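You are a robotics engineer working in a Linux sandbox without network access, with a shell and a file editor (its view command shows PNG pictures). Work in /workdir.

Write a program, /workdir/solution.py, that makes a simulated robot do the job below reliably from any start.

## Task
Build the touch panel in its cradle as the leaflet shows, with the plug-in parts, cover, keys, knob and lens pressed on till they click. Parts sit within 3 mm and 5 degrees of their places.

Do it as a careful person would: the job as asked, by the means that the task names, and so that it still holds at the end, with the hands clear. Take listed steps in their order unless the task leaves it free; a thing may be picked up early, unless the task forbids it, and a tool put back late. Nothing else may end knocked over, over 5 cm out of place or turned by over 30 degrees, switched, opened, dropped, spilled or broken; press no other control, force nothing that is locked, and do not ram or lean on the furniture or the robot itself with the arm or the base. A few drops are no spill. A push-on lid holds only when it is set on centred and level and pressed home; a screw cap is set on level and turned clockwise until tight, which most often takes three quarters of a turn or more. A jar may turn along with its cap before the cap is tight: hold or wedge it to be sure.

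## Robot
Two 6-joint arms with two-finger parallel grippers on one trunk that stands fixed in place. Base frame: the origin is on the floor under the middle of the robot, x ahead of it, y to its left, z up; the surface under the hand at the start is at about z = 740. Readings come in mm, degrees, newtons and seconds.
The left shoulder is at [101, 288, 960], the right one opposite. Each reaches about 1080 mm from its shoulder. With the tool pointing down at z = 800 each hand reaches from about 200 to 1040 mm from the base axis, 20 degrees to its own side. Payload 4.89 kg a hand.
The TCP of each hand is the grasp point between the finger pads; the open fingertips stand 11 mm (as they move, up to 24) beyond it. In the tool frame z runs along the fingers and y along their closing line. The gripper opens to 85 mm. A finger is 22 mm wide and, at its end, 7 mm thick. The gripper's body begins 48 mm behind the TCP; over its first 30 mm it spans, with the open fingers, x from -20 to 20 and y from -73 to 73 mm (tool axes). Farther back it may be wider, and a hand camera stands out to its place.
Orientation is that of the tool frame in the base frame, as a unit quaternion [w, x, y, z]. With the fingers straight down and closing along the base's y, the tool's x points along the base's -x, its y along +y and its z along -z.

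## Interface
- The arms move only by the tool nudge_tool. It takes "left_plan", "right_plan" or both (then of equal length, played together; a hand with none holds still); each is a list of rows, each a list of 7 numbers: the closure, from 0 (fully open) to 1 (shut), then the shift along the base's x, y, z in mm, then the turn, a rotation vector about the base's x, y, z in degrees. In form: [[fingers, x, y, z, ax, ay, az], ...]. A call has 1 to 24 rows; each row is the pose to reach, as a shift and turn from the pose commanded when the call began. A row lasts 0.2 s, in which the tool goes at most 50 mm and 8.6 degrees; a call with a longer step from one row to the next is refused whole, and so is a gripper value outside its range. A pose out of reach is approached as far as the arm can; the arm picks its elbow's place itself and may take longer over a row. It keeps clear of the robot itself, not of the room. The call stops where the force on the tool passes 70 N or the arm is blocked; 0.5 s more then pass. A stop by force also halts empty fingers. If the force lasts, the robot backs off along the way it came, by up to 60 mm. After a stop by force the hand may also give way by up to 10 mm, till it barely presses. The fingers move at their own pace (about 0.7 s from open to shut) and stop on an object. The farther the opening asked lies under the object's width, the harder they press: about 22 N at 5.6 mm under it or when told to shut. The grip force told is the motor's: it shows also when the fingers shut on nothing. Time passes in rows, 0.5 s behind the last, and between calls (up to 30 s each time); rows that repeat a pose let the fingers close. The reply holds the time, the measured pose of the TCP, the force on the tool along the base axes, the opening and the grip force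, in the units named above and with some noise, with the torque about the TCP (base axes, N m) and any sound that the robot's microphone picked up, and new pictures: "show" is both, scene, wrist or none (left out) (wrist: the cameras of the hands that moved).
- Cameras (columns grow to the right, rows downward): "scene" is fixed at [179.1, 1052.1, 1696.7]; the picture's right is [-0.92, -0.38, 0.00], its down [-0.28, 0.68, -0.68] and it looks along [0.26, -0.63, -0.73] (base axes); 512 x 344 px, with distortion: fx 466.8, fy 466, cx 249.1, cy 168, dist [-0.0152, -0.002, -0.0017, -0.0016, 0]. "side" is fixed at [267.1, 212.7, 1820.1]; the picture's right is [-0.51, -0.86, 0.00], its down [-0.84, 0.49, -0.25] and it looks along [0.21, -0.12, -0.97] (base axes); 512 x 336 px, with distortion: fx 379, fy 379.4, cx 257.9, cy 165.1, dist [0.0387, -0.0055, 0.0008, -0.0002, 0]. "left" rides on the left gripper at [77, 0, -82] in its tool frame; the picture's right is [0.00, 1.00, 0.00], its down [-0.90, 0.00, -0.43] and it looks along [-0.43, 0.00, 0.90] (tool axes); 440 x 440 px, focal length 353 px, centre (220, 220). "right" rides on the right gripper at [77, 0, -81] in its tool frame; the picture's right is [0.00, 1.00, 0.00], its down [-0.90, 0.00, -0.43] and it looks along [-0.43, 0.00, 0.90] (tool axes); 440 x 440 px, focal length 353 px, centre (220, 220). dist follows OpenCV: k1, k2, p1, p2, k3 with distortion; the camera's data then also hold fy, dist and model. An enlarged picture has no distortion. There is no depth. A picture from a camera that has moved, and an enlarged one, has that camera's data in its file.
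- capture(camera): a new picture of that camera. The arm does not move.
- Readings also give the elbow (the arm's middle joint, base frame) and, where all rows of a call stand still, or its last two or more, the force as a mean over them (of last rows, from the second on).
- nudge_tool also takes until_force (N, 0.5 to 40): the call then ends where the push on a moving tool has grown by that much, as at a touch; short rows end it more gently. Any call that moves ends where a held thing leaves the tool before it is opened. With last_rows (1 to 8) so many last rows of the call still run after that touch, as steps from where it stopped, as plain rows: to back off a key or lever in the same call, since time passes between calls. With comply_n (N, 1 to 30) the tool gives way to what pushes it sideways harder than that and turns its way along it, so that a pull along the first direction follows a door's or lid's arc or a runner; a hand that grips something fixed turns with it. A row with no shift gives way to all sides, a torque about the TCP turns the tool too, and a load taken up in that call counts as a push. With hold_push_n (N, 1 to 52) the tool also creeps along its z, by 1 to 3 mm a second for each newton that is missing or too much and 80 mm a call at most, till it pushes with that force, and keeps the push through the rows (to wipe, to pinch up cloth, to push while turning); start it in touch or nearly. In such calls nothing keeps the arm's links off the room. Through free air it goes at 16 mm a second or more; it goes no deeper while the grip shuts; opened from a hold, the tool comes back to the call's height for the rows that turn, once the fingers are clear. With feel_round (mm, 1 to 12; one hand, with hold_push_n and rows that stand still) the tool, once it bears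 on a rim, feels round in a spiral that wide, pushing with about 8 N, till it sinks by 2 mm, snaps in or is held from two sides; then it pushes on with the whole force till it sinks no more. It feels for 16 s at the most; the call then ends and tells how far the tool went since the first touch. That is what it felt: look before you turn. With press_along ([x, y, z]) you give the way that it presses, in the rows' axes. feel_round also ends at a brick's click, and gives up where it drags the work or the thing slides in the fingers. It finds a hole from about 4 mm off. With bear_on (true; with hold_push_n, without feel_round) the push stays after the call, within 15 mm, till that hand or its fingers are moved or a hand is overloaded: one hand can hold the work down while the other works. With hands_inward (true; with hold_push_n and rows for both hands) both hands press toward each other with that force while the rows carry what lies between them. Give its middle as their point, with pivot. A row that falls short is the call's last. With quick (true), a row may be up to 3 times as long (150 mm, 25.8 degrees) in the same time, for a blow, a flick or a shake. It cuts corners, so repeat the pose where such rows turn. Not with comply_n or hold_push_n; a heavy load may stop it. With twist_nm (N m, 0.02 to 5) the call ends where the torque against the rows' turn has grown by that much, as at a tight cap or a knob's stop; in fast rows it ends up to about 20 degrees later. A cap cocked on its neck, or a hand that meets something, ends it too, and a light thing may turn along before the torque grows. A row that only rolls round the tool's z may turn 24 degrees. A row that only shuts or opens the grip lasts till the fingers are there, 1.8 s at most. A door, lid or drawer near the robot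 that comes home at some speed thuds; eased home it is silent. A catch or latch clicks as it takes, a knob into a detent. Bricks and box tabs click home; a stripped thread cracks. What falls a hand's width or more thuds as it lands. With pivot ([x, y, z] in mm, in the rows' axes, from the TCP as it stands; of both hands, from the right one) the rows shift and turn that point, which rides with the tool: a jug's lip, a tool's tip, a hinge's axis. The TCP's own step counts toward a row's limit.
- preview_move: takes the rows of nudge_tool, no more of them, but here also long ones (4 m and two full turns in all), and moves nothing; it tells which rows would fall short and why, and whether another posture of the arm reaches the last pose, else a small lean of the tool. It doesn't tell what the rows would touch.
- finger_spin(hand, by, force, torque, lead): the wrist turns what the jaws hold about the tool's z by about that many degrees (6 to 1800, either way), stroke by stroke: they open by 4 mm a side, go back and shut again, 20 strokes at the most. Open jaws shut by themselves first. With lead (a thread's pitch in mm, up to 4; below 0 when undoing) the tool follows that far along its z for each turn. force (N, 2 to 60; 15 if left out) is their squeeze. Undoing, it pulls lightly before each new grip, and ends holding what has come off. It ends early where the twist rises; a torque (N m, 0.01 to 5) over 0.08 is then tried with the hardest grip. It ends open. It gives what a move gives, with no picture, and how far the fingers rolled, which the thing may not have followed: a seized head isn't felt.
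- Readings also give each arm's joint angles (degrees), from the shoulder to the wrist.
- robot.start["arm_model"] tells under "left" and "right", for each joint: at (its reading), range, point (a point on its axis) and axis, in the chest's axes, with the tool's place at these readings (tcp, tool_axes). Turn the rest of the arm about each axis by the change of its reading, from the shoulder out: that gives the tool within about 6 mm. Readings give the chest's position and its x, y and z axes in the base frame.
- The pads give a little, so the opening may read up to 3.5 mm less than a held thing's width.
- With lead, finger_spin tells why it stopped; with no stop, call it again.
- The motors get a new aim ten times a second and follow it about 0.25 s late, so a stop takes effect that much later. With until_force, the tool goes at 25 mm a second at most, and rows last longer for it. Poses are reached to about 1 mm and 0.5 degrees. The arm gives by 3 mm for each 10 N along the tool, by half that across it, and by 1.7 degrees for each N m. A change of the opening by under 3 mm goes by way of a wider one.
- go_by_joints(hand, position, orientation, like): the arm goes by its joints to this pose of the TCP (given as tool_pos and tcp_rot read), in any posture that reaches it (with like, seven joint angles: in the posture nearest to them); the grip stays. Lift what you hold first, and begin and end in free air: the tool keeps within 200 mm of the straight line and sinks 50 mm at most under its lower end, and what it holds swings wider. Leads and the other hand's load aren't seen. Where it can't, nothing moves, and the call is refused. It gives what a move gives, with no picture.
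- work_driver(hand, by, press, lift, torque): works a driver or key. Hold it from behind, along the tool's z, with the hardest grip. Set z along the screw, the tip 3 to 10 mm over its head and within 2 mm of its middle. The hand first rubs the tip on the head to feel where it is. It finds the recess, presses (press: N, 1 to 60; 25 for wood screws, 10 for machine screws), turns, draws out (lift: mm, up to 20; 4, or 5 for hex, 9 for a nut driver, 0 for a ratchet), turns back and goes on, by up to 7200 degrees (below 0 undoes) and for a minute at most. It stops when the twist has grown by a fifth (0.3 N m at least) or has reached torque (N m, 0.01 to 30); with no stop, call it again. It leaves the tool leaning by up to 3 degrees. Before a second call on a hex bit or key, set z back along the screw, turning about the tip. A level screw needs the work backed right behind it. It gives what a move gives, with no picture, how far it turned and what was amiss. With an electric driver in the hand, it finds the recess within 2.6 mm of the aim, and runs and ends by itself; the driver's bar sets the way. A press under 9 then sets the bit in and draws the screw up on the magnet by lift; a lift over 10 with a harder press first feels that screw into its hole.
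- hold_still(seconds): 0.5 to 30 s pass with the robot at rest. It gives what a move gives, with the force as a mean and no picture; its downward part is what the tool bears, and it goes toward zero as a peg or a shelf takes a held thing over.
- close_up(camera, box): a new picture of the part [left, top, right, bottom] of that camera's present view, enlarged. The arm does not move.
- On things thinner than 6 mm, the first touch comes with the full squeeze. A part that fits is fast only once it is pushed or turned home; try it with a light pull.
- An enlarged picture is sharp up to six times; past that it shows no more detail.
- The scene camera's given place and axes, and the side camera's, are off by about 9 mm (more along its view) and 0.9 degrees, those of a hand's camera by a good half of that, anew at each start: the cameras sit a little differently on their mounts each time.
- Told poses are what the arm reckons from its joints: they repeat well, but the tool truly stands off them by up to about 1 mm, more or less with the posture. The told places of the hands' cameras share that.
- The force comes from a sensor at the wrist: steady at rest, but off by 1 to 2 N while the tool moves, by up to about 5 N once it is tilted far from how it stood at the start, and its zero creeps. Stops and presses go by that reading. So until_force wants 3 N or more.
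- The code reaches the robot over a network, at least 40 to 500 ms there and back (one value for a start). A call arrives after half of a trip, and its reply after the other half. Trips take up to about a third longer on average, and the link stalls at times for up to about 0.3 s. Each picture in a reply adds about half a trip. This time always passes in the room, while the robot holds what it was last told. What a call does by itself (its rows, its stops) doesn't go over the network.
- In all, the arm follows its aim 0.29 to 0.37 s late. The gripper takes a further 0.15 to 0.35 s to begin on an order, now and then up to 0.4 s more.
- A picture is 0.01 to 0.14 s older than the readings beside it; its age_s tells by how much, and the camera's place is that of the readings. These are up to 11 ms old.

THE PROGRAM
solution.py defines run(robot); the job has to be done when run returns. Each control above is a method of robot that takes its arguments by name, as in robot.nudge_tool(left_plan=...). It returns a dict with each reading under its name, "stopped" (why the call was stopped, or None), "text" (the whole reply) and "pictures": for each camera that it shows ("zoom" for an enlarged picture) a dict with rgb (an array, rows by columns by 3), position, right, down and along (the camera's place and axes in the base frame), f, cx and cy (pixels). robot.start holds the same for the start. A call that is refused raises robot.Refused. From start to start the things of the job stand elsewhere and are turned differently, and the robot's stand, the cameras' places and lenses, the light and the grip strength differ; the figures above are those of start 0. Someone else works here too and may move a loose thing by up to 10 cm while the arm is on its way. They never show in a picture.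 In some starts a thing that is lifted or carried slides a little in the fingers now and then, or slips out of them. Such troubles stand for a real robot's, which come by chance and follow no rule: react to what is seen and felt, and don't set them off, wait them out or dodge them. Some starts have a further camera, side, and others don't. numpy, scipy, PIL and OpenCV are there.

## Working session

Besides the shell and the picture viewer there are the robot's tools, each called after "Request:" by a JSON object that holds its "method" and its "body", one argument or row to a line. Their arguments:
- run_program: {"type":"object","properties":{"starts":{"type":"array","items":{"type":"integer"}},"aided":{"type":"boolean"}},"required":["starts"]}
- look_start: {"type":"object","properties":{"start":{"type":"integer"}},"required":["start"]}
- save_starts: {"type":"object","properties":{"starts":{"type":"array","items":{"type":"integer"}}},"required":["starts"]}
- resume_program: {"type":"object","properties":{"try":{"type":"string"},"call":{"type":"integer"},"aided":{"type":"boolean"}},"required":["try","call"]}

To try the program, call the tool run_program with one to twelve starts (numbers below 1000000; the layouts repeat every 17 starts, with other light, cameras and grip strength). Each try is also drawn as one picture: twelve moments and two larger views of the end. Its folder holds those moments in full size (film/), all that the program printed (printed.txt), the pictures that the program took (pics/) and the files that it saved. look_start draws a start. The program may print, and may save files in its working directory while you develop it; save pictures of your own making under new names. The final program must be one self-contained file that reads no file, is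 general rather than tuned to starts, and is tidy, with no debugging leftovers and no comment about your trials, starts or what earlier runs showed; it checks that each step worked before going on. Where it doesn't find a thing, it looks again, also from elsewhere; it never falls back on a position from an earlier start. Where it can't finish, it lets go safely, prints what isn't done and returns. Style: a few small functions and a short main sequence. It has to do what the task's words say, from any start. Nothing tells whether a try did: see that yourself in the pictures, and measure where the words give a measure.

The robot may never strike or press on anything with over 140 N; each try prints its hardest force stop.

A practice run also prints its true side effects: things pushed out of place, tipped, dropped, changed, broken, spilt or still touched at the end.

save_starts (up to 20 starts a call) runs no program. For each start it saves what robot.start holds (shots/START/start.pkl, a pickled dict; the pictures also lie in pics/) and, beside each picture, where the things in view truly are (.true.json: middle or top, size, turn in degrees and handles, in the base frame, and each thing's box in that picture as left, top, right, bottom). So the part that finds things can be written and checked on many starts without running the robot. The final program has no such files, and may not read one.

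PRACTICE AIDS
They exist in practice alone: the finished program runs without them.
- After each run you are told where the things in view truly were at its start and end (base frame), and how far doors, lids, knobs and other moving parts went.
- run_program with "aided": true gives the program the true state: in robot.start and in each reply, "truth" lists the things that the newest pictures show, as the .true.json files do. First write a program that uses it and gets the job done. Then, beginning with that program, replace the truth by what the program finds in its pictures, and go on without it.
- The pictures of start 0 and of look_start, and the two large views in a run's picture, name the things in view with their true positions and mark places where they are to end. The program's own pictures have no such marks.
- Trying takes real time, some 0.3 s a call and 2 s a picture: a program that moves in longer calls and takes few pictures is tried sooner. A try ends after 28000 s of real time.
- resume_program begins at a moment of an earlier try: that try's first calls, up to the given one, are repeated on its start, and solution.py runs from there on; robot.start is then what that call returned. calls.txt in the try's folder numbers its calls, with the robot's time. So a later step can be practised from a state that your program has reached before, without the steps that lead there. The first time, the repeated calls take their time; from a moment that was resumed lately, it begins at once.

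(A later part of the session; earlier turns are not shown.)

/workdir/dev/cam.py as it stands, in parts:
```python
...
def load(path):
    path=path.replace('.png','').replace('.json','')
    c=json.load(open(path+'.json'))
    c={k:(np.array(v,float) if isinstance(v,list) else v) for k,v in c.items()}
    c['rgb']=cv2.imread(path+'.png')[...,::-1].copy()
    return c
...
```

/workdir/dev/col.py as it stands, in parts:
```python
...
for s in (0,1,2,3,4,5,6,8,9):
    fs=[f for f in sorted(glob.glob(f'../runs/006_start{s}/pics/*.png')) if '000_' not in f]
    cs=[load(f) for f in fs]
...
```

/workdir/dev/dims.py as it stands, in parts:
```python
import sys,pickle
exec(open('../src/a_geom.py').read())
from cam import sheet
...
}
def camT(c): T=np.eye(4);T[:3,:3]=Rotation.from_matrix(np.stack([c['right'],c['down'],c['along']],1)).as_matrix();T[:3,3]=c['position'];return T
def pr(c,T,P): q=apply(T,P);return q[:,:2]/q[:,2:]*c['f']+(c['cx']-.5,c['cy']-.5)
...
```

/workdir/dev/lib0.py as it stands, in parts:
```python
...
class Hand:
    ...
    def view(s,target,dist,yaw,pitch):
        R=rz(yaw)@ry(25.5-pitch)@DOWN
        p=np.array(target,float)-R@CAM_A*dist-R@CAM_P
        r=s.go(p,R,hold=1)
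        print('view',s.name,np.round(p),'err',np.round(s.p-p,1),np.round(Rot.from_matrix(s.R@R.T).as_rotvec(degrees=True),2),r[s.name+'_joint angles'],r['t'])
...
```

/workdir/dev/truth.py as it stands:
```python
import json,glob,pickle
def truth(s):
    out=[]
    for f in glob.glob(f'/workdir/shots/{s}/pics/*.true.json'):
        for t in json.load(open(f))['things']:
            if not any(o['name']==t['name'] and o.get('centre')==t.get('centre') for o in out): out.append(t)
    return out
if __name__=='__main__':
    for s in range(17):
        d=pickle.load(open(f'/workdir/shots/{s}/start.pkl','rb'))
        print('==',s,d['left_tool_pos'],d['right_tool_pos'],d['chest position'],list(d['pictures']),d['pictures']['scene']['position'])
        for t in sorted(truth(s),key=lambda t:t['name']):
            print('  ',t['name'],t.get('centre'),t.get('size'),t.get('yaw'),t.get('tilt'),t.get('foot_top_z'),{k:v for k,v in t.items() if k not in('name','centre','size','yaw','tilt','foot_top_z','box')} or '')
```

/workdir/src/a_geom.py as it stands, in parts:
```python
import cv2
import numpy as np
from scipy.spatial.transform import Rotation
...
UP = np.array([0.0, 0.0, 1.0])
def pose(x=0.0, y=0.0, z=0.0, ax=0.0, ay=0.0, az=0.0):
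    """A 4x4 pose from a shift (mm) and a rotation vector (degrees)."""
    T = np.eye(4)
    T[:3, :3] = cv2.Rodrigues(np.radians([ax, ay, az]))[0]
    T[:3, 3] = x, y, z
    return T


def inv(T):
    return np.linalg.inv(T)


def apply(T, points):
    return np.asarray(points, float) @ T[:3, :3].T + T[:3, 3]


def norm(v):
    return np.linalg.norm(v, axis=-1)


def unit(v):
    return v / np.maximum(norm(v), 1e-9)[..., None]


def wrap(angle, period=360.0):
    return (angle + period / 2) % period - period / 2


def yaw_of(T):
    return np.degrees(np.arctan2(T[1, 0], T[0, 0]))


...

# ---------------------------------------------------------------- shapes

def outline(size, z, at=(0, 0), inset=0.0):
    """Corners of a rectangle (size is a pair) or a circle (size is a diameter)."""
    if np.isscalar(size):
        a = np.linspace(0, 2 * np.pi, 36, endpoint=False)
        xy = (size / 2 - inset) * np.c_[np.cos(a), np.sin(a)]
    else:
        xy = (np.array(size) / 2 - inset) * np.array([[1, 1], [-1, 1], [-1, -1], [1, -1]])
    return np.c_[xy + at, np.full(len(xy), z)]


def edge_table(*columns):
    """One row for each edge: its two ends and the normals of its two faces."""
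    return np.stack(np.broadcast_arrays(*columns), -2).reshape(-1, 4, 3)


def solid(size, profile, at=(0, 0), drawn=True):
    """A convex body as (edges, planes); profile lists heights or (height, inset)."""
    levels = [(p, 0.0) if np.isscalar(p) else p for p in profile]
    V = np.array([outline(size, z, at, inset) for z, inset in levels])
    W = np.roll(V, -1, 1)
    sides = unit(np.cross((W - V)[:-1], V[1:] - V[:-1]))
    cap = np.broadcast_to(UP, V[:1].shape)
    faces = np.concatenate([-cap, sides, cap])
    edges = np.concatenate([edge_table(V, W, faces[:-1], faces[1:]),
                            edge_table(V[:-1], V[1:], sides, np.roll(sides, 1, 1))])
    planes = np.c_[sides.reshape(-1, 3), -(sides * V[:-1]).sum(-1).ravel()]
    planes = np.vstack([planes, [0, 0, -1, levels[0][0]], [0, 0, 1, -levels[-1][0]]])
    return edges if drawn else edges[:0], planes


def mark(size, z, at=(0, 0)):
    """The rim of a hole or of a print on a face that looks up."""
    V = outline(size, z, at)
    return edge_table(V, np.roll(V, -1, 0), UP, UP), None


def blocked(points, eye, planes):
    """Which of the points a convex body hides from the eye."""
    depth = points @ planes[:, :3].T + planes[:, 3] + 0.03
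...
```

View /workdir/view/a.png

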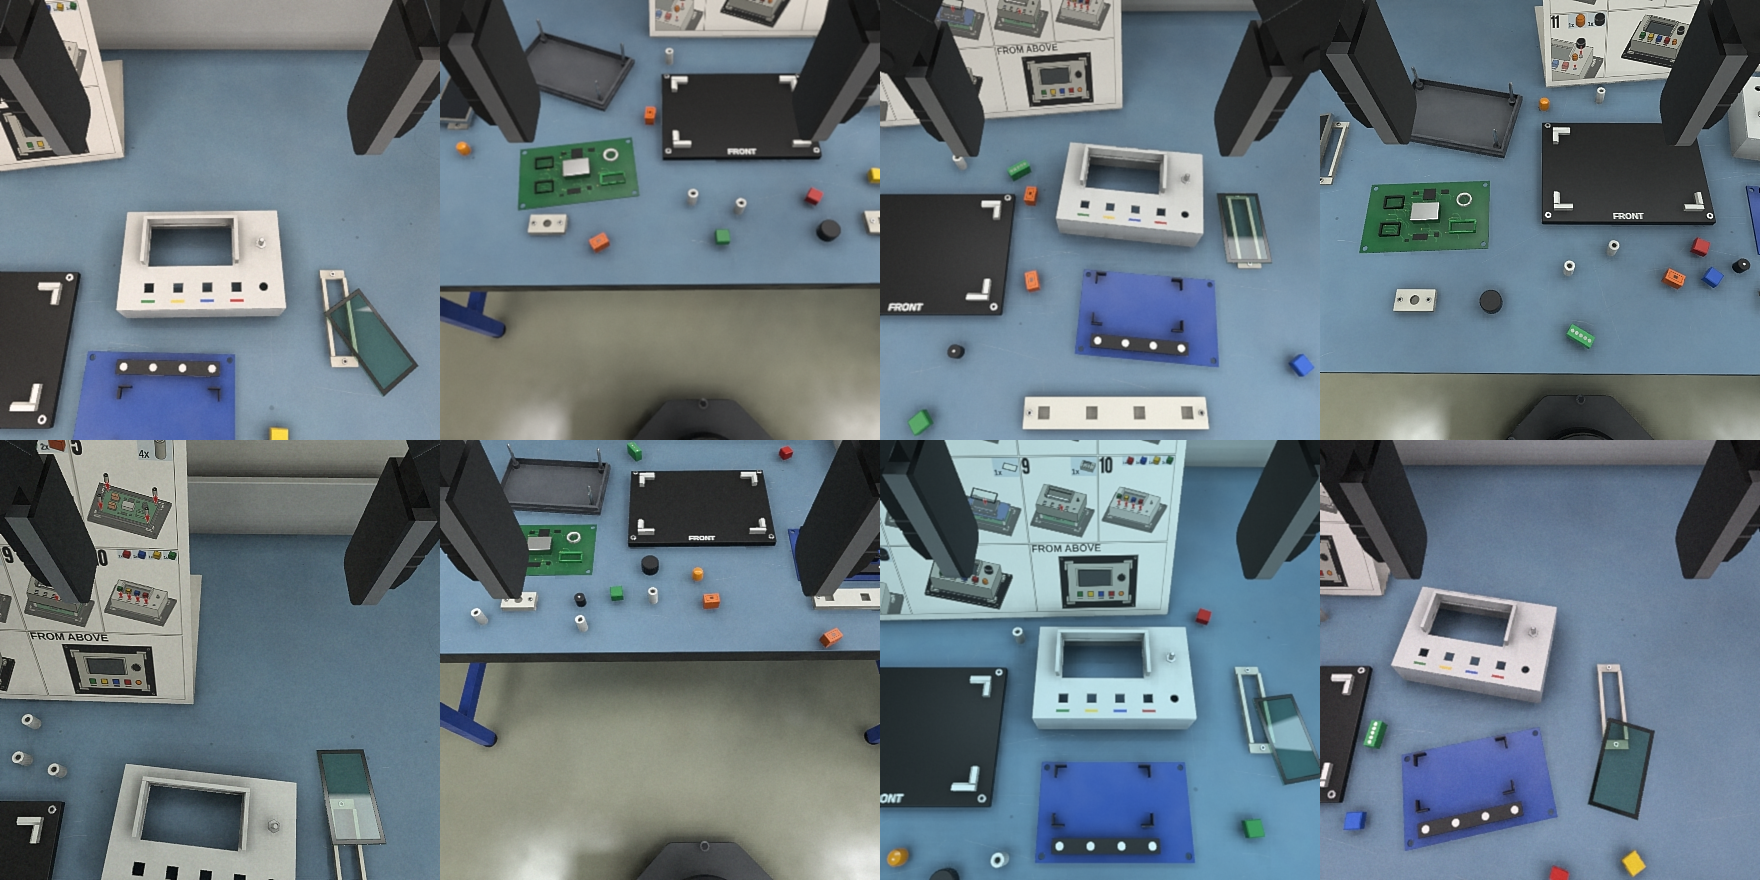

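```bash
cd /workdir/src && cp a_geom.py ../dev/geom0.py && sed -i "s#../src/a_geom.py#geom0.py#" ../dev/dims.py && python3 - <<'E'
s=open('a_geom.py').read()
s=s[:s.index('# ---------------------------------------------------------------- shapes')]
s=s.replace("import cv2\n",'''"""Builds the touch panel in its cradle, in the order of the leaflet.

Each part is found by its colour and then by fitting its edges in the pictures
of a hand camera. Lengths are in mm, angles in degrees, forces in newtons.
"""
from dataclasses import dataclass
from functools import cached_property
from itertools import product

import cv2
''',1)
s+='''# ---------------------------------------------------------------- shapes

CORNERS = np.array([[1, 1], [-1, 1], [-1, -1], [1, -1]])


def outline(size, z, at=(0, 0), inset=0.0):
    """Corners of a rectangle (size is a pair) or a circle (size is a diameter)."""
    if np.isscalar(size):
        a = np.linspace(0, 2 * np.pi, 36 if size > 11 else 16, endpoint=False)
        xy = (size / 2 - inset) * np.c_[np.cos(a), np.sin(a)]
    else:
        xy = (np.array(size) / 2 - inset) * CORNERS
    return np.c_[xy + at, np.full(len(xy), z)]


def edge_table(*columns):
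    """One row for each edge: its two ends and the normals of its two faces."""
    return np.stack(np.broadcast_arrays(*columns), -2).reshape(-1, 4, 3)


def solid(size, profile, at=(0, 0), drawn=True, opaque=True):
    """A convex body as (edges, planes, vertices); profile lists z or (z, inset)."""
    levels = [(p, 0.0) if np.isscalar(p) else p for p in profile]
    V = np.array([outline(size, z, at, inset) for z, inset in levels])
    W = np.roll(V, -1, 1)
    sides = unit(np.cross((W - V)[:-1], V[1:] - V[:-1]))
    cap = np.broadcast_to(UP, V[:1].shape)
    faces = np.concatenate([-cap, sides, cap])
    edges = np.concatenate([edge_table(V, W, faces[:-1], faces[1:]),
                            edge_table(V[:-1], V[1:], sides, np.roll(sides, 1, 1))])
    planes = np.c_[sides.reshape(-1, 3), -(sides * V[:-1]).sum(-1).ravel()]
    planes = np.vstack([planes, [0, 0, -1, levels[0][0]], [0, 0, 1, -levels[-1][0]]])
    return edges if drawn else edges[:0], planes if opaque else None, V.reshape(-1, 3)


def mark(size, z, at=(0, 0)):
    """The rim of a hole or of a print on a face that looks up."""
    V = outline(size, z, at)
    return edge_table(V, np.roll(V, -1, 0), UP, UP), None, V


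class Shape:
    """Some solids and marks, with points along their edges."""

    def __init__(self, spacing, *pieces):
        edges = np.concatenate([p[0] for p in pieces])
        self.hulls = [p[1] for p in pieces if p[1] is not None]
        self.vertices = [p[2] for p in pieces]
        lengths = norm(edges[:, 1] - edges[:, 0])
        counts = np.ceil(lengths / spacing).astype(int)
        along = np.concatenate([(np.arange(n) + 0.5) / n for n in counts])[:, None]
        a, b, self.face1, self.face2 = np.repeat(edges, counts, 0).transpose(1, 0, 2)
        self.points = a + (b - a) * along
        self.tangents = unit(b - a)
        bend = (self.face1 * self.face2).sum(1)
        self.sharp = (bend < 0.8) | (bend > 0.99999)

    def hides(self, points, eye):
        """Which of the points the solids hide from the eye (in the shape's frame)."""
        hidden = np.zeros(len(points), bool)
        for planes in self.hulls:
            depth = points @ planes[:, :3].T + planes[:, 3] + 0.03
            rate = (eye - points) @ planes[:, :3].T + 1e-9
            enter = np.where(rate < 0, -depth / rate, 0).max(1)
            hidden |= enter < np.where(rate > 0, -depth / rate, 1).min(1)
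        return hidden

    def edges_from(self, eye):
        """Indices of the points that show as an edge from the eye."""
        rays = eye - self.points
        front1, front2 = (rays * self.face1).sum(1) > 0, (rays * self.face2).sum(1) > 0
        index = np.flatnonzero((front1 != front2) | (front1 & self.sharp))
        return index[~self.hides(self.points[index], eye)]
'''
open('a_geom.py','w').write(s)
E
cat > b_parts.py <<'E'
# ---------------------------------------------------------------- the parts
# A part's frame has its origin under its middle; seen from the panel's front,
# x runs to the right, y to the back and z up.

@dataclass(eq=False)
class Kind:
    name: str
    colour: str
    size: object            # footprint: (length, width) or a diameter
    height: float           # of its main body
    symmetry: float         # the least turn about z that leaves it the same
    shape: Shape
    grips: tuple = ()       # (x, y, fingertip height, yaw of the hand, width held)
    click: float = 0.0      # the most that it is pressed with, if it has to click

    @property
    def radius(self):
        return norm(outline(self.size, 0)).max()

    @property
    def small(self):
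        return self.radius < 30


def brackets(inner, thick, arm, profile, at=(0, 0), bevel=0.0):
    """Four L-shaped corner guides round a pocket of half size inner."""
    (x, y), (low, high) = inner, profile
    walls = [((arm + thick, thick), (x + (thick - arm) / 2, y + thick / 2), (0, 1)),
             ((thick, arm), (x + thick / 2, y - arm / 2), (1, 0))]
    return [solid(size, [low, high - bevel, (high, bevel * (CORNERS * c * side < 0))], c * mid + at)
            for c in CORNERS for size, mid, side in walls]


def round_part(name, colour, diameter, profile, tips, *marks, click=0.0):
    shape = Shape(1.0, solid(diameter, profile), *marks)
    return Kind(name, colour, diameter, profile[-1][0], 15, shape, ((0, 0, tips, 0, diameter),), click)


def block_part(name, colour, size, profile, tips, *marks):
    square = size[0] == size[1]
    grips = ((0, 0, tips, 0, size[1]), (0, 0, tips, 90, size[0]))
    return Kind(name, colour, size, profile[-1][0], 90 if square else 180,
                Shape(1.0, solid(size, profile), *marks), grips[:1] if square else grips, 30)


def pane(name, colour, thick, window):
    shape = Shape(3.0, solid((96, 54), [0, thick]), mark(window, thick))
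    return Kind(name, colour, (96, 54), thick, 180, shape,
                tuple((x, 0, -1.5, 0, 54) for x in (0, 12, -12, 22, -22)))


POSTS = CORNERS * (72, 42)
WINDOW = (-12, 14)
KEY_HOLES = {"green": (-54, -33), "yellow": (-24, -33), "blue": (6, -33), "red": (36, -33)}
LENS_HOLE, SHAFT = (64, -33), (64, 14)
RELAY_SOCKETS, TERMINAL_SOCKET, BUZZER_SOCKET = [(-44, 19), (-44, -19)], (46, -19), (46, 19)

CRADLE = Kind("cradle", "black", (215, 155), 10, 360, Shape(
    4.0, solid((215, 155), [0.3, 9.7]), *brackets((85.45, 55.45), 7.2, 16, (10, 17), bevel=2.5),
    *[mark(7.8, 12.3, c * (100.6, 70.6)) for c in CORNERS]))
SHELL = Kind("back shell", "grey", (170, 110), 14, 180, Shape(
    4.0, solid((170, 110), [2.3, 7.8]), solid((163.6, 103.6), [7.8, 11.9], opaque=False),
    solid((163.5, 103.5), [7.8, 9.8], drawn=False), mark((158.8, 98.8), 14),
    *[solid(4.8, [12, 39.2, (43, 1.4)], at) for at in POSTS]),
    ((0, -52.2, 4, 0, 5.6), (25, -52.2, 4, 0, 5.6), (-25, -52.2, 4, 0, 5.6), (82.2, 0, 4, 90, 5.6)))
BOARD = Kind("circuit board", "green", (156, 96), 1.6, 360, Shape(
    3.0, solid((156, 96), [0, 1.6]), solid((33.6, 23.5), [1.6, 13.1]),
    *[solid((24.4, 17.4), [1.6, 6.3], at) for at in RELAY_SOCKETS],
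    solid((32.6, 16.6), [1.6, 6.6], TERMINAL_SOCKET), solid(19.2, [1.6, 5.5], BUZZER_SOCKET),
    *[mark(6.25, 1.6, at) for at in POSTS]),
    ((0, 0, 4, 0, 24), (0, 0, 4, 90, 34)))
CARRIER = Kind("display carrier", "blue or black", (156, 96), 2.4, 360, Shape(
    3.0, solid((156, 96), [0, 2.4]), solid((105.8, 13.8), [2.4, 10.3], (-9, -33)),
    *brackets((48.55, 27.5), 2.35, 10, (2.4, 11.6), WINDOW, bevel=1.2),
    *[mark(7.4, 11, at) for at in KEY_HOLES.values()], *[mark(6.25, 2.4, at) for at in POSTS]),
    ((-5, -33, 3.6, 0, 14),))
DISPLAY = pane("display module", "neutral", 6.6, (89.8, 47.8))
GLASS = pane("cover glass", "tinted", 2.8, (86, 44))
COVER = Kind("front cover", "white", (170, 110), 42.4, 360, Shape(
    3.0, solid((170, 110), [0, 42.4]), mark((90, 48), 42.4, WINDOW), mark(9, 42.4, LENS_HOLE),
    solid((101.9, 3.9), [42.4, 55.2], (-12, 42)), solid(5.9, [44.4, 53.7], SHAFT),
    *[solid((3.9, 48), [42.4, 55.2], (x, 16)) for x in (-61, 37)],
    *[mark((10, 10), 42.4, at) for at in KEY_HOLES.values()],
    *[mark((14, 3), 42.4, (x, -47)) for x, _ in KEY_HOLES.values()]),
    ((0, 42, 44, 0, 4), (37, 8, 44, 90, 4)), 50)
SPACER = round_part("spacer", "white", 12, [0.5, (21.8, 0)], 12, mark(7.8, 21.8))
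BUZZER = round_part("buzzer", "black", 14, [0.5, (14.4, 0)], 6, mark(2.6, 14.5), click=30)
KNOB = round_part("knob", "black", 24.4, [1, 14.7, (16.4, 1.1)], 4, click=30)
LENS = round_part("lens", "amber", 15, [4.9, 14, (17, 1.5)], 6.5, click=30)
RELAY = block_part("relay", "orange", (20, 13), [0.8, (16, 0)], 7)
TERMINAL = block_part("terminal block", "green", (28, 12), [0.6, (17, 0)], 7,
                      *[mark(3.8, 17.2, (x, 0)) for x in range(-10, 11, 5)])
KEYS = {colour: block_part(colour + " key cap", colour, (16, 16), [5, 15, (16, 1)], 7)
        for colour in KEY_HOLES}

# The leaflet: each part, the part that it sits on, and its place on that part.
STEPS = [
    (SHELL, CRADLE, pose(0, 0, 10)),
    (BOARD, SHELL, pose(0, 0, 10)),
    (BUZZER, BOARD, pose(*BUZZER_SOCKET, 1.6)),
    (TERMINAL, BOARD, pose(*TERMINAL_SOCKET, 1.6)),
    *[(RELAY, BOARD, pose(*at, 1.6)) for at in RELAY_SOCKETS],
    *[(SPACER, SHELL, pose(*at, 11.6)) for at in POSTS],
    (CARRIER, SHELL, pose(0, 0, 33.6)),
    (DISPLAY, CARRIER, pose(*WINDOW, 2.4)),
    (GLASS, CARRIER, pose(*WINDOW, 9.2)),
    (COVER, SHELL, pose(0, 0, 8)),
    *[(KEYS[colour], COVER, pose(*at, 37.4)) for colour, at in KEY_HOLES.items()],
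    (LENS, COVER, pose(*LENS_HOLE, 37.4)),
    (KNOB, COVER, pose(*SHAFT, 44.4)),
]


def tip_reach(opening):
    """How far the fingertips stand beyond the TCP at this opening."""
    return np.interp(opening, [0, 13, 25, 43, 54, 64, 75, 85],
                     [23.9, 24.3, 24.0, 22.2, 20.3, 17.9, 14.6, 10.9])


def fingers(opening):
    """The gripper's fingers in the hand's frame: z up, y along the closing line."""
    tip, pieces = -tip_reach(opening), []
    for side in (-1, 1):
        for width, near, far, low, high in ((22, 0.5, 7, 0, 38), (16, 7, 13, 6, 38), (34, 0, 32, 36, 70)):
            middle = side * (opening + near + far) / 2
            pieces.append(solid((width, far - near), [tip + low, tip + high], (0, middle)))
    return Shape(4.0, *pieces)
E
cat > c_vision.py <<'E'
# ---------------------------------------------------------------- pictures

BENCH_TINT = np.array([-0.19, 0.15])    # log R/G and log B/G of the bench mat in white light
HUES = {"red": (-22, 30, 0.4), "orange": (-60, -20, 0.35), "amber": (-82, -46, 0.45),
        "yellow": (-105, -70, 0.45), "green": (-170, -120, 0.28), "blue": (98, 130, 0.4),
        "teal": (158, 230, 0.1), "bench": (122, 162, 0.14)}     # hue from, to; least saturation


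def log_colours(rgb):
    return np.log(cv2.GaussianBlur(rgb.astype(np.float32), (0, 0), 1.0) + 8)


def tint_of(logs):
    return logs[..., [0, 2]] - logs[..., [1]]


def bench_colour(logs, guess=None):
    """The mat's log colour among these pixels: it is the wide bluish area."""
    logs = logs.reshape(-1, 3)[::7]
    if guess is None:
        guess = logs[np.argsort(logs[:, 2] - logs[:, 0])[int(0.8 * len(logs))]]
    for reach in (0.1, 0.07, 0.07):
        near = norm(tint_of(logs - guess)) < reach
        if near.mean() > 0.1:
            guess = np.median(logs[near], 0)
    return guess


class View:
    """A picture of a hand's camera."""

    def __init__(self, hand, picture):
        self.hand, self.hand_at, self.fingers = hand, hand.at, fingers(hand.opening)
        self.rgb, self.f = np.asarray(picture["rgb"]), picture["f"]
        self.centre = np.array([picture["cx"], picture["cy"]]) - 0.5
        self.size = np.array(self.rgb.shape[1::-1])
        axes = np.column_stack([picture[k] for k in ("right", "down", "along")])
        self.told = pose(*picture["position"], *Rotation.from_matrix(axes).as_rotvec(degrees=True))

    @property
    def camera(self):
        return self.told @ self.hand.mount

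    def project(self, points):
        q = apply(inv(self.camera), points)
        return q[..., :2] / np.maximum(q[..., 2:], 1.0) * self.f + self.centre

    def on_level(self, pixels, z):
        """The points at height z that these pixels show."""
        rays = np.c_[(pixels - self.centre) / self.f, np.ones(len(pixels))] @ self.camera[:3, :3].T
        return self.camera[:3, 3] + rays * (z - self.camera[2, 3]) / rays[:, 2:]

    def scale(self, T):
        """Pixels to the mm at the pose T."""
        return self.f / (inv(self.camera) @ T)[2, 3]

    def sample(self, image, points):
        """Values of an image where the points show; zero outside the picture."""
        uv = self.project(points).astype(np.float32)
        grid = uv.reshape(len(uv), -1, 2)
        return cv2.remap(image.astype(np.float32), grid, None, cv2.INTER_LINEAR).reshape(uv.shape[:-1])

    def silhouette(self, shape, T, grow=0):
        mask = np.zeros(self.rgb.shape[:2], np.uint8)
        for vertices in shape.vertices:
            corners = self.project(apply(T, vertices)).round().astype(np.int32)
            cv2.fillConvexPoly(mask, cv2.convexHull(corners), 1)
        return cv2.dilate(mask, np.ones((2 * grow + 1,) * 2, np.uint8)) > 0

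    @cached_property
    def tones(self):
        return cv2.GaussianBlur(np.sqrt(self.rgb.astype(np.float32) * 255), (0, 0), 0.8)

    @cached_property
    def contrast(self):
        """How clear an edge each pixel lies on, 0 to 1, for eight directions of its normal."""
        dx, dy = (cv2.Sobel(self.tones, -1, *order) / 8 for order in ((1, 0), (0, 1)))
        slopes = np.array([norm(dx * np.cos(a) + dy * np.sin(a)) for a in np.arange(8) * np.pi / 8])
        slopes = np.maximum(slopes - 1.5 * np.median(slopes), 0).astype(np.float32)
        return slopes / (slopes + 6)

    @cached_property
    def colours(self):
        """A mask for each colour name, balanced on the bench mat."""
        logs = log_colours(self.rgb)
        logs -= bench_colour(logs, self.hand.mat)
        tint, light = tint_of(logs) + BENCH_TINT, logs.mean(-1)
        strength, hue = norm(tint), np.degrees(np.arctan2(tint[..., 1], tint[..., 0]))
        masks = {name: ((hue - low) % 360 < high - low) & (strength > least)
                 for name, (low, high, least) in HUES.items()}
        neutral = (strength < 0.14) | (light < -0.85) & (strength < 0.3)
        masks["bench"] &= ~masks["blue"] & ~neutral
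        masks.update(neutral=neutral, white=neutral & (light > -0.2), grey=neutral & (light < 0.15),
                     black=neutral & (light < -0.3), tinted=neutral | masks["teal"])
        masks["blue or black"] = masks["blue"] | masks["black"]
        clear = ~self.silhouette(self.fingers, self.hand_at, 6)
        return {name: mask & clear for name, mask in masks.items()}

    def edges(self, shape, T, others=()):
        """The edge points of a shape at T that show: index, pixel and normal in the picture."""
        eye = self.camera[:3, 3]
        index = shape.edges_from(apply(inv(T), eye))
        points = apply(T, shape.points[index])
        pixels = self.project(points)
        shown = ((pixels > 3) & (pixels < self.size - 4)).all(1)
        for other, at in ((self.fingers, self.hand_at), *others):
            shown &= ~other.hides(apply(inv(at), points), apply(inv(at), eye))
        along = unit(self.project(points + 0.1 * shape.tangents[index] @ T[:3, :3].T) - pixels)
        return index[shown], pixels[shown], (along[:, ::-1] * (1, -1))[shown]

    def edge_offsets(self, pixels, normals, reach):
        """How far along each normal the picture has an edge, in pixels; nan for none."""
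        if not len(pixels):
            return np.zeros(0)
        steps = np.arange(-np.ceil(reach) - 1, np.ceil(reach) + 1.1, 0.5)
        lines = pixels[:, None] + steps[:, None] * normals[:, None]
        sideways = (normals[:, ::-1] * (1, -1))[:, None]
        tones = np.mean([cv2.remap(self.tones, (lines + k * sideways).astype(np.float32), None,
                                   cv2.INTER_CUBIC, borderMode=cv2.BORDER_REPLICATE)
                         for k in (-2, -1, 0, 1, 2)], 0)
        slope = norm(tones[:, 2:] - tones[:, :-2])
        before, here, after = slope[:, :-2], slope[:, 1:-1], slope[:, 2:]
        peaks = (here >= before) & (here > after) & (here > 3)
        merit = peaks * np.sqrt(here) * np.exp(-1.5 * (steps[2:-2] / reach) ** 2)
        places = steps[2:-2] + 0.25 * (before - after) / np.minimum(before - 2 * here + after, -1e-6)
        return np.where(peaks.any(1), places[np.arange(len(places)), merit.argmax(1)], np.nan)


# ---------------------------------------------------------------- fitting shapes to pictures

def edge_equations(shape, view, T, reach, others=()):
    """Edge points, how a shift of each shows in the picture, its misfit and its weight."""
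    index, pixels, normals = view.edges(shape, T, others)
    reach = max(2.0, reach * view.scale(T))
    offsets = view.edge_offsets(pixels, normals, reach)
    ok = np.isfinite(offsets)
    points, normals, offsets = apply(T, shape.points[index[ok]]), normals[ok], offsets[ok]
    q = apply(inv(view.camera), points)
    slopes = np.c_[normals, -(normals * q[:, :2]).sum(1) / q[:, 2]] @ view.camera[:3, :3].T
    weights = 4 / (1 + (3 * offsets / reach) ** 2)
    return points, slopes, offsets * q[:, 2] / view.f, weights


def twist_rows(points, slopes, frame):
    """The same slopes for a shift and a turn in the given frame."""
    slopes = slopes @ frame[:3, :3]
    return np.c_[slopes, np.radians(np.cross(apply(inv(frame), points), slopes))]


def improved(x, rows, misfits, weights, spread):
    """One Gauss-Newton step; spread tells how far x is expected to lie from zero."""
    prior = 1 / np.maximum(spread, 1e-3) ** 2
    normal = rows.T @ (rows * weights[:, None]) + np.diag(prior)
    return x + np.linalg.solve(normal, rows.T @ (weights * misfits) - prior * x)


def fit(shape, views, T, spread, frame=None, others=(), reaches=(2, 1.5, 1, 0.7, 0.5, 0.5)):
    """The pose near T that lays the shape's edges on those in the views."""
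    frame = T if frame is None else frame
    local, x = inv(frame) @ T, np.zeros(6)
    for reach in reaches:
        equations = [edge_equations(shape, v, frame @ pose(*x) @ local, reach, others) for v in views]
        points, slopes, misfits, weights = map(np.concatenate, zip(*equations))
        x = improved(x, twist_rows(points, slopes, frame @ pose(*x[:3])), misfits, weights, spread)
    return frame @ pose(*x) @ local


def snap(shape, view, T, span, frame=None):
    """Coarse to fine search for the best edge match, within span along the frame's axes."""
    frame, span = T if frame is None else frame, np.array(span, float)
    count = {1: 15, 2: 15, 3: 11, 4: 7}.get(np.count_nonzero(span), 5)
    for _ in range(3):
        index, _, normals = view.edges(shape, T)
        if len(index) < 12:
            break
        few = slice(None, None, 1 + len(index) // 250)
        points = apply(inv(frame) @ T, shape.points[index[few]])
        channel = np.round(np.arctan2(normals[few, 1], normals[few, 0]) * 8 / np.pi).astype(int) % 8
        grid = np.array(list(product(*[np.linspace(-s, s, count if s else 1) for s in span])))
        turns = Rotation.from_rotvec(grid[:, 3:], degrees=True).as_matrix()
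        moved = points @ turns.transpose(0, 2, 1) + grid[:, None, :3]
        uv = view.project(apply(frame, moved)).round().astype(int).clip(0, view.size - 1)
        slack = span[:3].max() / (count - 1) * view.scale(T)
        kernel = np.ones((2 * int(slack * 0.7) + 1,) * 2, np.uint8)
        maps = np.array([cv2.GaussianBlur(cv2.dilate(m, kernel), (0, 0), 0.4 + slack / 3)
                         for m in view.contrast])
        merit = maps[channel, uv[..., 1], uv[..., 0]].mean(1) - 0.002 * norm(grid / (span + 1e-9))
        best = frame @ pose(*grid[merit.argmax()])
        T, frame, span = best @ inv(frame) @ T, best, span * 2.4 / (count - 1)
    return T


def support(shape, view, T, others=()):
    """The share of a shape's edge points that the picture bears out."""
    _, pixels, normals = view.edges(shape, T, others)
    slack = max(1.0, 0.35 * view.scale(T))
    offsets = view.edge_offsets(pixels, normals, 1.5 * slack)
    return (np.abs(offsets) < slack).sum() / max(len(offsets), 30)


def likeness(kind, view, T):
    """How well a part at T explains the picture, by its edges and its colour; 0 to 1."""
    inside = view.silhouette(kind.shape, T)
    share = (view.colours[kind.colour] & inside).sum() / max(inside.sum(), 1)
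    shown = len(view.edges(kind.shape, T)[0])
    whole = len(kind.shape.edges_from(apply(inv(T), view.camera[:3, 3])))
    return support(kind.shape, view, T) * min(1, share / 0.65) * min(1, shown / whole / 0.8)


def footprint_kernel(corners, cell):
    """Weights that reward a colour inside a footprint and count it against all round."""
    half = int(norm(corners).max() / cell) + 7
    inside = np.zeros((2 * half + 1,) * 2, np.uint8)
    cv2.fillConvexPoly(inside, cv2.convexHull((corners / cell + half).round().astype(np.int32)), 1)
    distance = cv2.distanceTransform(1 - inside, cv2.DIST_L2, 3)
    band = (distance > 1.5) & (distance < 4.5)
    return np.float32(inside / inside.sum()), np.float32(band / band.sum())


def blobs(kind, view, level, count):
    """Rough poses where a patch of the part's colour and size lies on the bench."""
    cell = np.min(kind.size) / (10 if kind.small else 22)
    z = level + kind.height * 0.6
    seen = view.on_level(view.size * np.array([[0, 0], [1, 0], [0, 0.85], [1, 0.85]]), z)
    xs, ys = (np.arange(seen[:, i].min(), seen[:, i].max(), cell) for i in (0, 1))
    grid = np.stack(np.broadcast_arrays(xs[None], ys[:, None], z), -1)
    colour, bench = (view.sample(view.colours[name], grid) for name in (kind.colour, "bench"))
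    yaws = np.arange(0, min(kind.symmetry, 180), 15 if kind.small else 6)
    merits = []
    for yaw in yaws:
        inside, band = footprint_kernel(apply(pose(az=yaw), outline(kind.size, 0))[:, :2], cell)
        filled, spilt, free = (cv2.filter2D(m, -1, k, borderType=cv2.BORDER_CONSTANT)
                               for m, k in ((colour, inside), (colour, band), (bench, band)))
        merits.append((filled - 0.7 * spilt) * np.minimum(1, free / 0.4))
    merit, turn, found = np.max(merits, 0), np.argmax(merits, 0), []
    while len(found) < count and merit.max() > 0.35:
        row, column = np.unravel_index(merit.argmax(), merit.shape)
        found.append(pose(xs[column], ys[row], level, az=yaws[turn[row, column]]))
        cv2.circle(merit, (int(column), int(row)), int(1.2 * kind.radius / cell), 0, -1)
    return found


def sightings(kind, view, level, count=3):
    """Where parts of this kind may lie in the view, as (likeness, pose), the best first."""
    found = []
    for rough in blobs(kind, view, level, count):
        slack = 4 if kind.small else 14
        turn = 0 if np.isscalar(kind.size) else 45 if kind.small else 8
        tries = []
        for flip in range(0, int(kind.symmetry), 90 if kind.small else 180):
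            T = snap(kind.shape, view, rough @ pose(az=flip), (slack, slack, 0, 0, 0, turn))
            T = fit(kind.shape, [view], T, (3, 3, 0 if kind.small else 3, 0, 0, turn))
            tries.append((likeness(kind, view, T), T))
        found.append(max(tries, key=lambda s: s[0]))
    return sorted(found, key=lambda s: -s[0])
E
cd ../dev; cat > off.py <<'E'
import glob,sys,time,pickle
for f in('a_geom','b_parts','c_vision'): exec(compile(open(f'/workdir/src/{f}.py').read(),f,'exec'))
import cam as C
from truth import truth
MOUNT=np.eye(4);MOUNT[:3,:3]=np.array([[0,1,0],[.9026,0,.4305],[.4305,0,-.9026]]).T;MOUNT[:3,3]=(-77,0,82)
class FH:
    def __init__(s): s.mount=np.eye(4);s.opening=85;s.mat=None
def mk(h,c):
    h.at=None;v=View(h,c);v.hand_at=v.told@inv(MOUNT);return v
def survey_views(s):
    H={'left':FH(),'right':FH()};vs=[]
    for f in sorted(glob.glob(f'../runs/006_start{s}/pics/*.png')):
        if '000_' not in f: vs.append(mk(H[f.split('_')[-1][:-4]],C.load(f)))
    for h in H.values(): h.mat=bench_colour(np.array([log_colours(v.rgb[:280]) for v in vs if v.hand is h]))
    return vs
KINDS=[CRADLE]+list(dict.fromkeys(k for k,_,_ in STEPS))
def overlay(v,shape,T,im=None,col=(255,0,0),others=()):
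    im=v.rgb.copy() if im is None else im
    for u,w in v.edges(shape,T,others)[1].round().astype(int): im[w,u]=col
    return im
E
cat > t1.py <<'E'
exec(open('off.py').read())
for s in map(int,sys.argv[1:]):
    vs=survey_views(s);tr=truth(s);t0=time.time();print('==',s)
    for k in KINDS:
        c=sorted([x for v in vs for x in sightings(k,v,740,6 if k is SPACER else 2)],key=lambda x:-x[0]);u=[]
        for sc,T in c:
            if all(norm(T[:2,3]-U[:2,3])>18 for _,U in u): u.append((sc,T))
        o=[]
        for sc,T in u[:6 if k is SPACER else 3 if k is RELAY else 2]:
            t=min(tr,key=lambda t:norm(T[:2,3]-t['centre'][:2]));d=norm(T[:2,3]-t['centre'][:2])
            o.append(f"{sc:.2f}"+(f" OK{wrap(yaw_of(T)-t['yaw'],k.symmetry)*(k.symmetry>20):.0f}" if d<14 and t['name']==k.name else f" !{t['name'][:9]}" if d<25 else f" ({T[0,3]:.0f},{T[1,3]:.0f})"))
        print(k.name[:9],', '.join(o),end=' | ')
    print(round(time.time()-t0))
E
export OMP_NUM_THREADS=1; python3 t1.py 0 4 > /tmp/o1 & python3 t1.py 5 6 > /tmp/o2; wait; cat /tmp/o1 /tmp/o2
```

```text
== 0
cradle 0.97 (558,98), 0.18 !back shel | back shel 0.81 OK-1, 0.45 (563,40) | circuit b 0.99 OK-1 | buzzer 0.95 OK0, 0.72 (593,396) | terminal  0.95 OK0, 0.48 (366,481) | relay 0.98 OK2, 0.97 OK-3 | spacer 0.93 OK-0, 0.88 OK0, 0.87 OK-0, 0.84 OK0, 0.76 (543,492), 0.69 (751,373) | display c 0.89 OK-0, 0.53 !back shel | display m 0.88 OK-1, 0.71 (630,270) | cover gla 0.88 OK1, 0.83 !display m | front cov 0.92 OK-0, 0.47 (831,188) | green key 0.89 OK-2, 0.57 !terminal  | yellow ke 0.83 OK-1 | blue key  0.93 (365,143), 0.74 (529,-177) | red key c 0.89 (368,-299) | lens 0.98 (387,255) | knob 0.98 (430,339), 0.65 (586,252) | 57
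== 4
cradle 0.92 (455,106), 0.25 (498,214) | back shel 0.89 OK-0, 0.49 (461,47) | circuit b 0.72 OK-0 | buzzer 0.91 OK0, 0.74 (519,400) | terminal  0.92 OK1, 0.53 (336,314) | relay 1.00 OK-2, 0.94 OK-2, 0.34 (587,151) | spacer 0.90 OK-0, 0.89 OK-0, 0.89 OK0, 0.86 OK0, 0.66 (532,509), 0.64 (443,-308) | display c 0.94 OK-0, 0.42 !back shel | display m 0.97 OK-0, 0.81 (510,-220) | cover gla 0.94 OK-2, 0.83 !display m | front cov 0.96 OK-0, 0.50 (699,61) | green key 0.65 !terminal , 0.57 OK-4 | yellow ke 0.77 OK-2 | blue key  0.92 (319,-299), 0.66 (337,-56) | red key c 0.92 (326,24) | lens 0.91 (587,156), 0.43 !yellow ke | knob 0.98 (268,28), 0.64 (523,398) | 53
== 5
cradle 0.92 (704,47), 0.33 (705,29) | back shel 0.91 OK0, 0.40 (729,19) | circuit b 0.96 OK1, 0.20 (599,237) | buzzer 0.97 OK0, 0.69 (632,151) | terminal  0.88 OK-0, 0.50 (585,348) | relay 1.00 OK-1, 0.99 OK-2 | spacer 0.90 OK0, 0.88 OK-0, 0.85 OK0, 0.85 OK0, 0.73 (689,440), 0.60 (520,310) | display c 0.86 OK0, 0.53 !back shel | display m 0.94 OK1, 0.56 (919,-120) | cover gla 0.88 OK-1, 0.80 !display m | front cov 0.80 OK-1, 0.39 (919,189) | green key 0.84 OK0, 0.78 !terminal  | yellow ke 0.78 OK3 | blue key  0.98 (621,-348), 0.63 (571,-94) | red key c 0.83 (824,-105) | lens 0.90 (568,55), 0.56 !relay | knob 0.93 (586,122), 0.64 (701,214) | 55
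== 6
cradle 0.96 (619,55), 0.20 (722,246) | back shel 0.92 OK1, 0.47 (616,110) | circuit b 0.99 OK1 | buzzer 0.70 (681,348), 0.68 OK0 | terminal  0.96 OK1, 0.43 (506,247) | relay 1.00 OK1, 1.00 OK1, 0.39 (496,28) | spacer 0.85 OK-0, 0.82 OK-0, 0.80 OK0, 0.74 OK-0, 0.73 (672,-360), 0.72 (598,458) | display c 0.92 OK0, 0.43 !back shel | display m 0.84 OK0, 0.79 (674,462) | cover gla 0.95 OK0, 0.80 !display m | front cov 0.88 OK-0, 0.47 (861,122) | green key 0.95 OK-1, 0.54 !terminal  | yellow ke 0.76 OK0 | blue key  0.91 (440,-342), 0.72 (489,-114) | red key c 0.93 (762,-304) | lens 0.99 (496,24), 0.56 !yellow ke | knob 0.96 (477,-21), 0.58 (681,155) | 55
```

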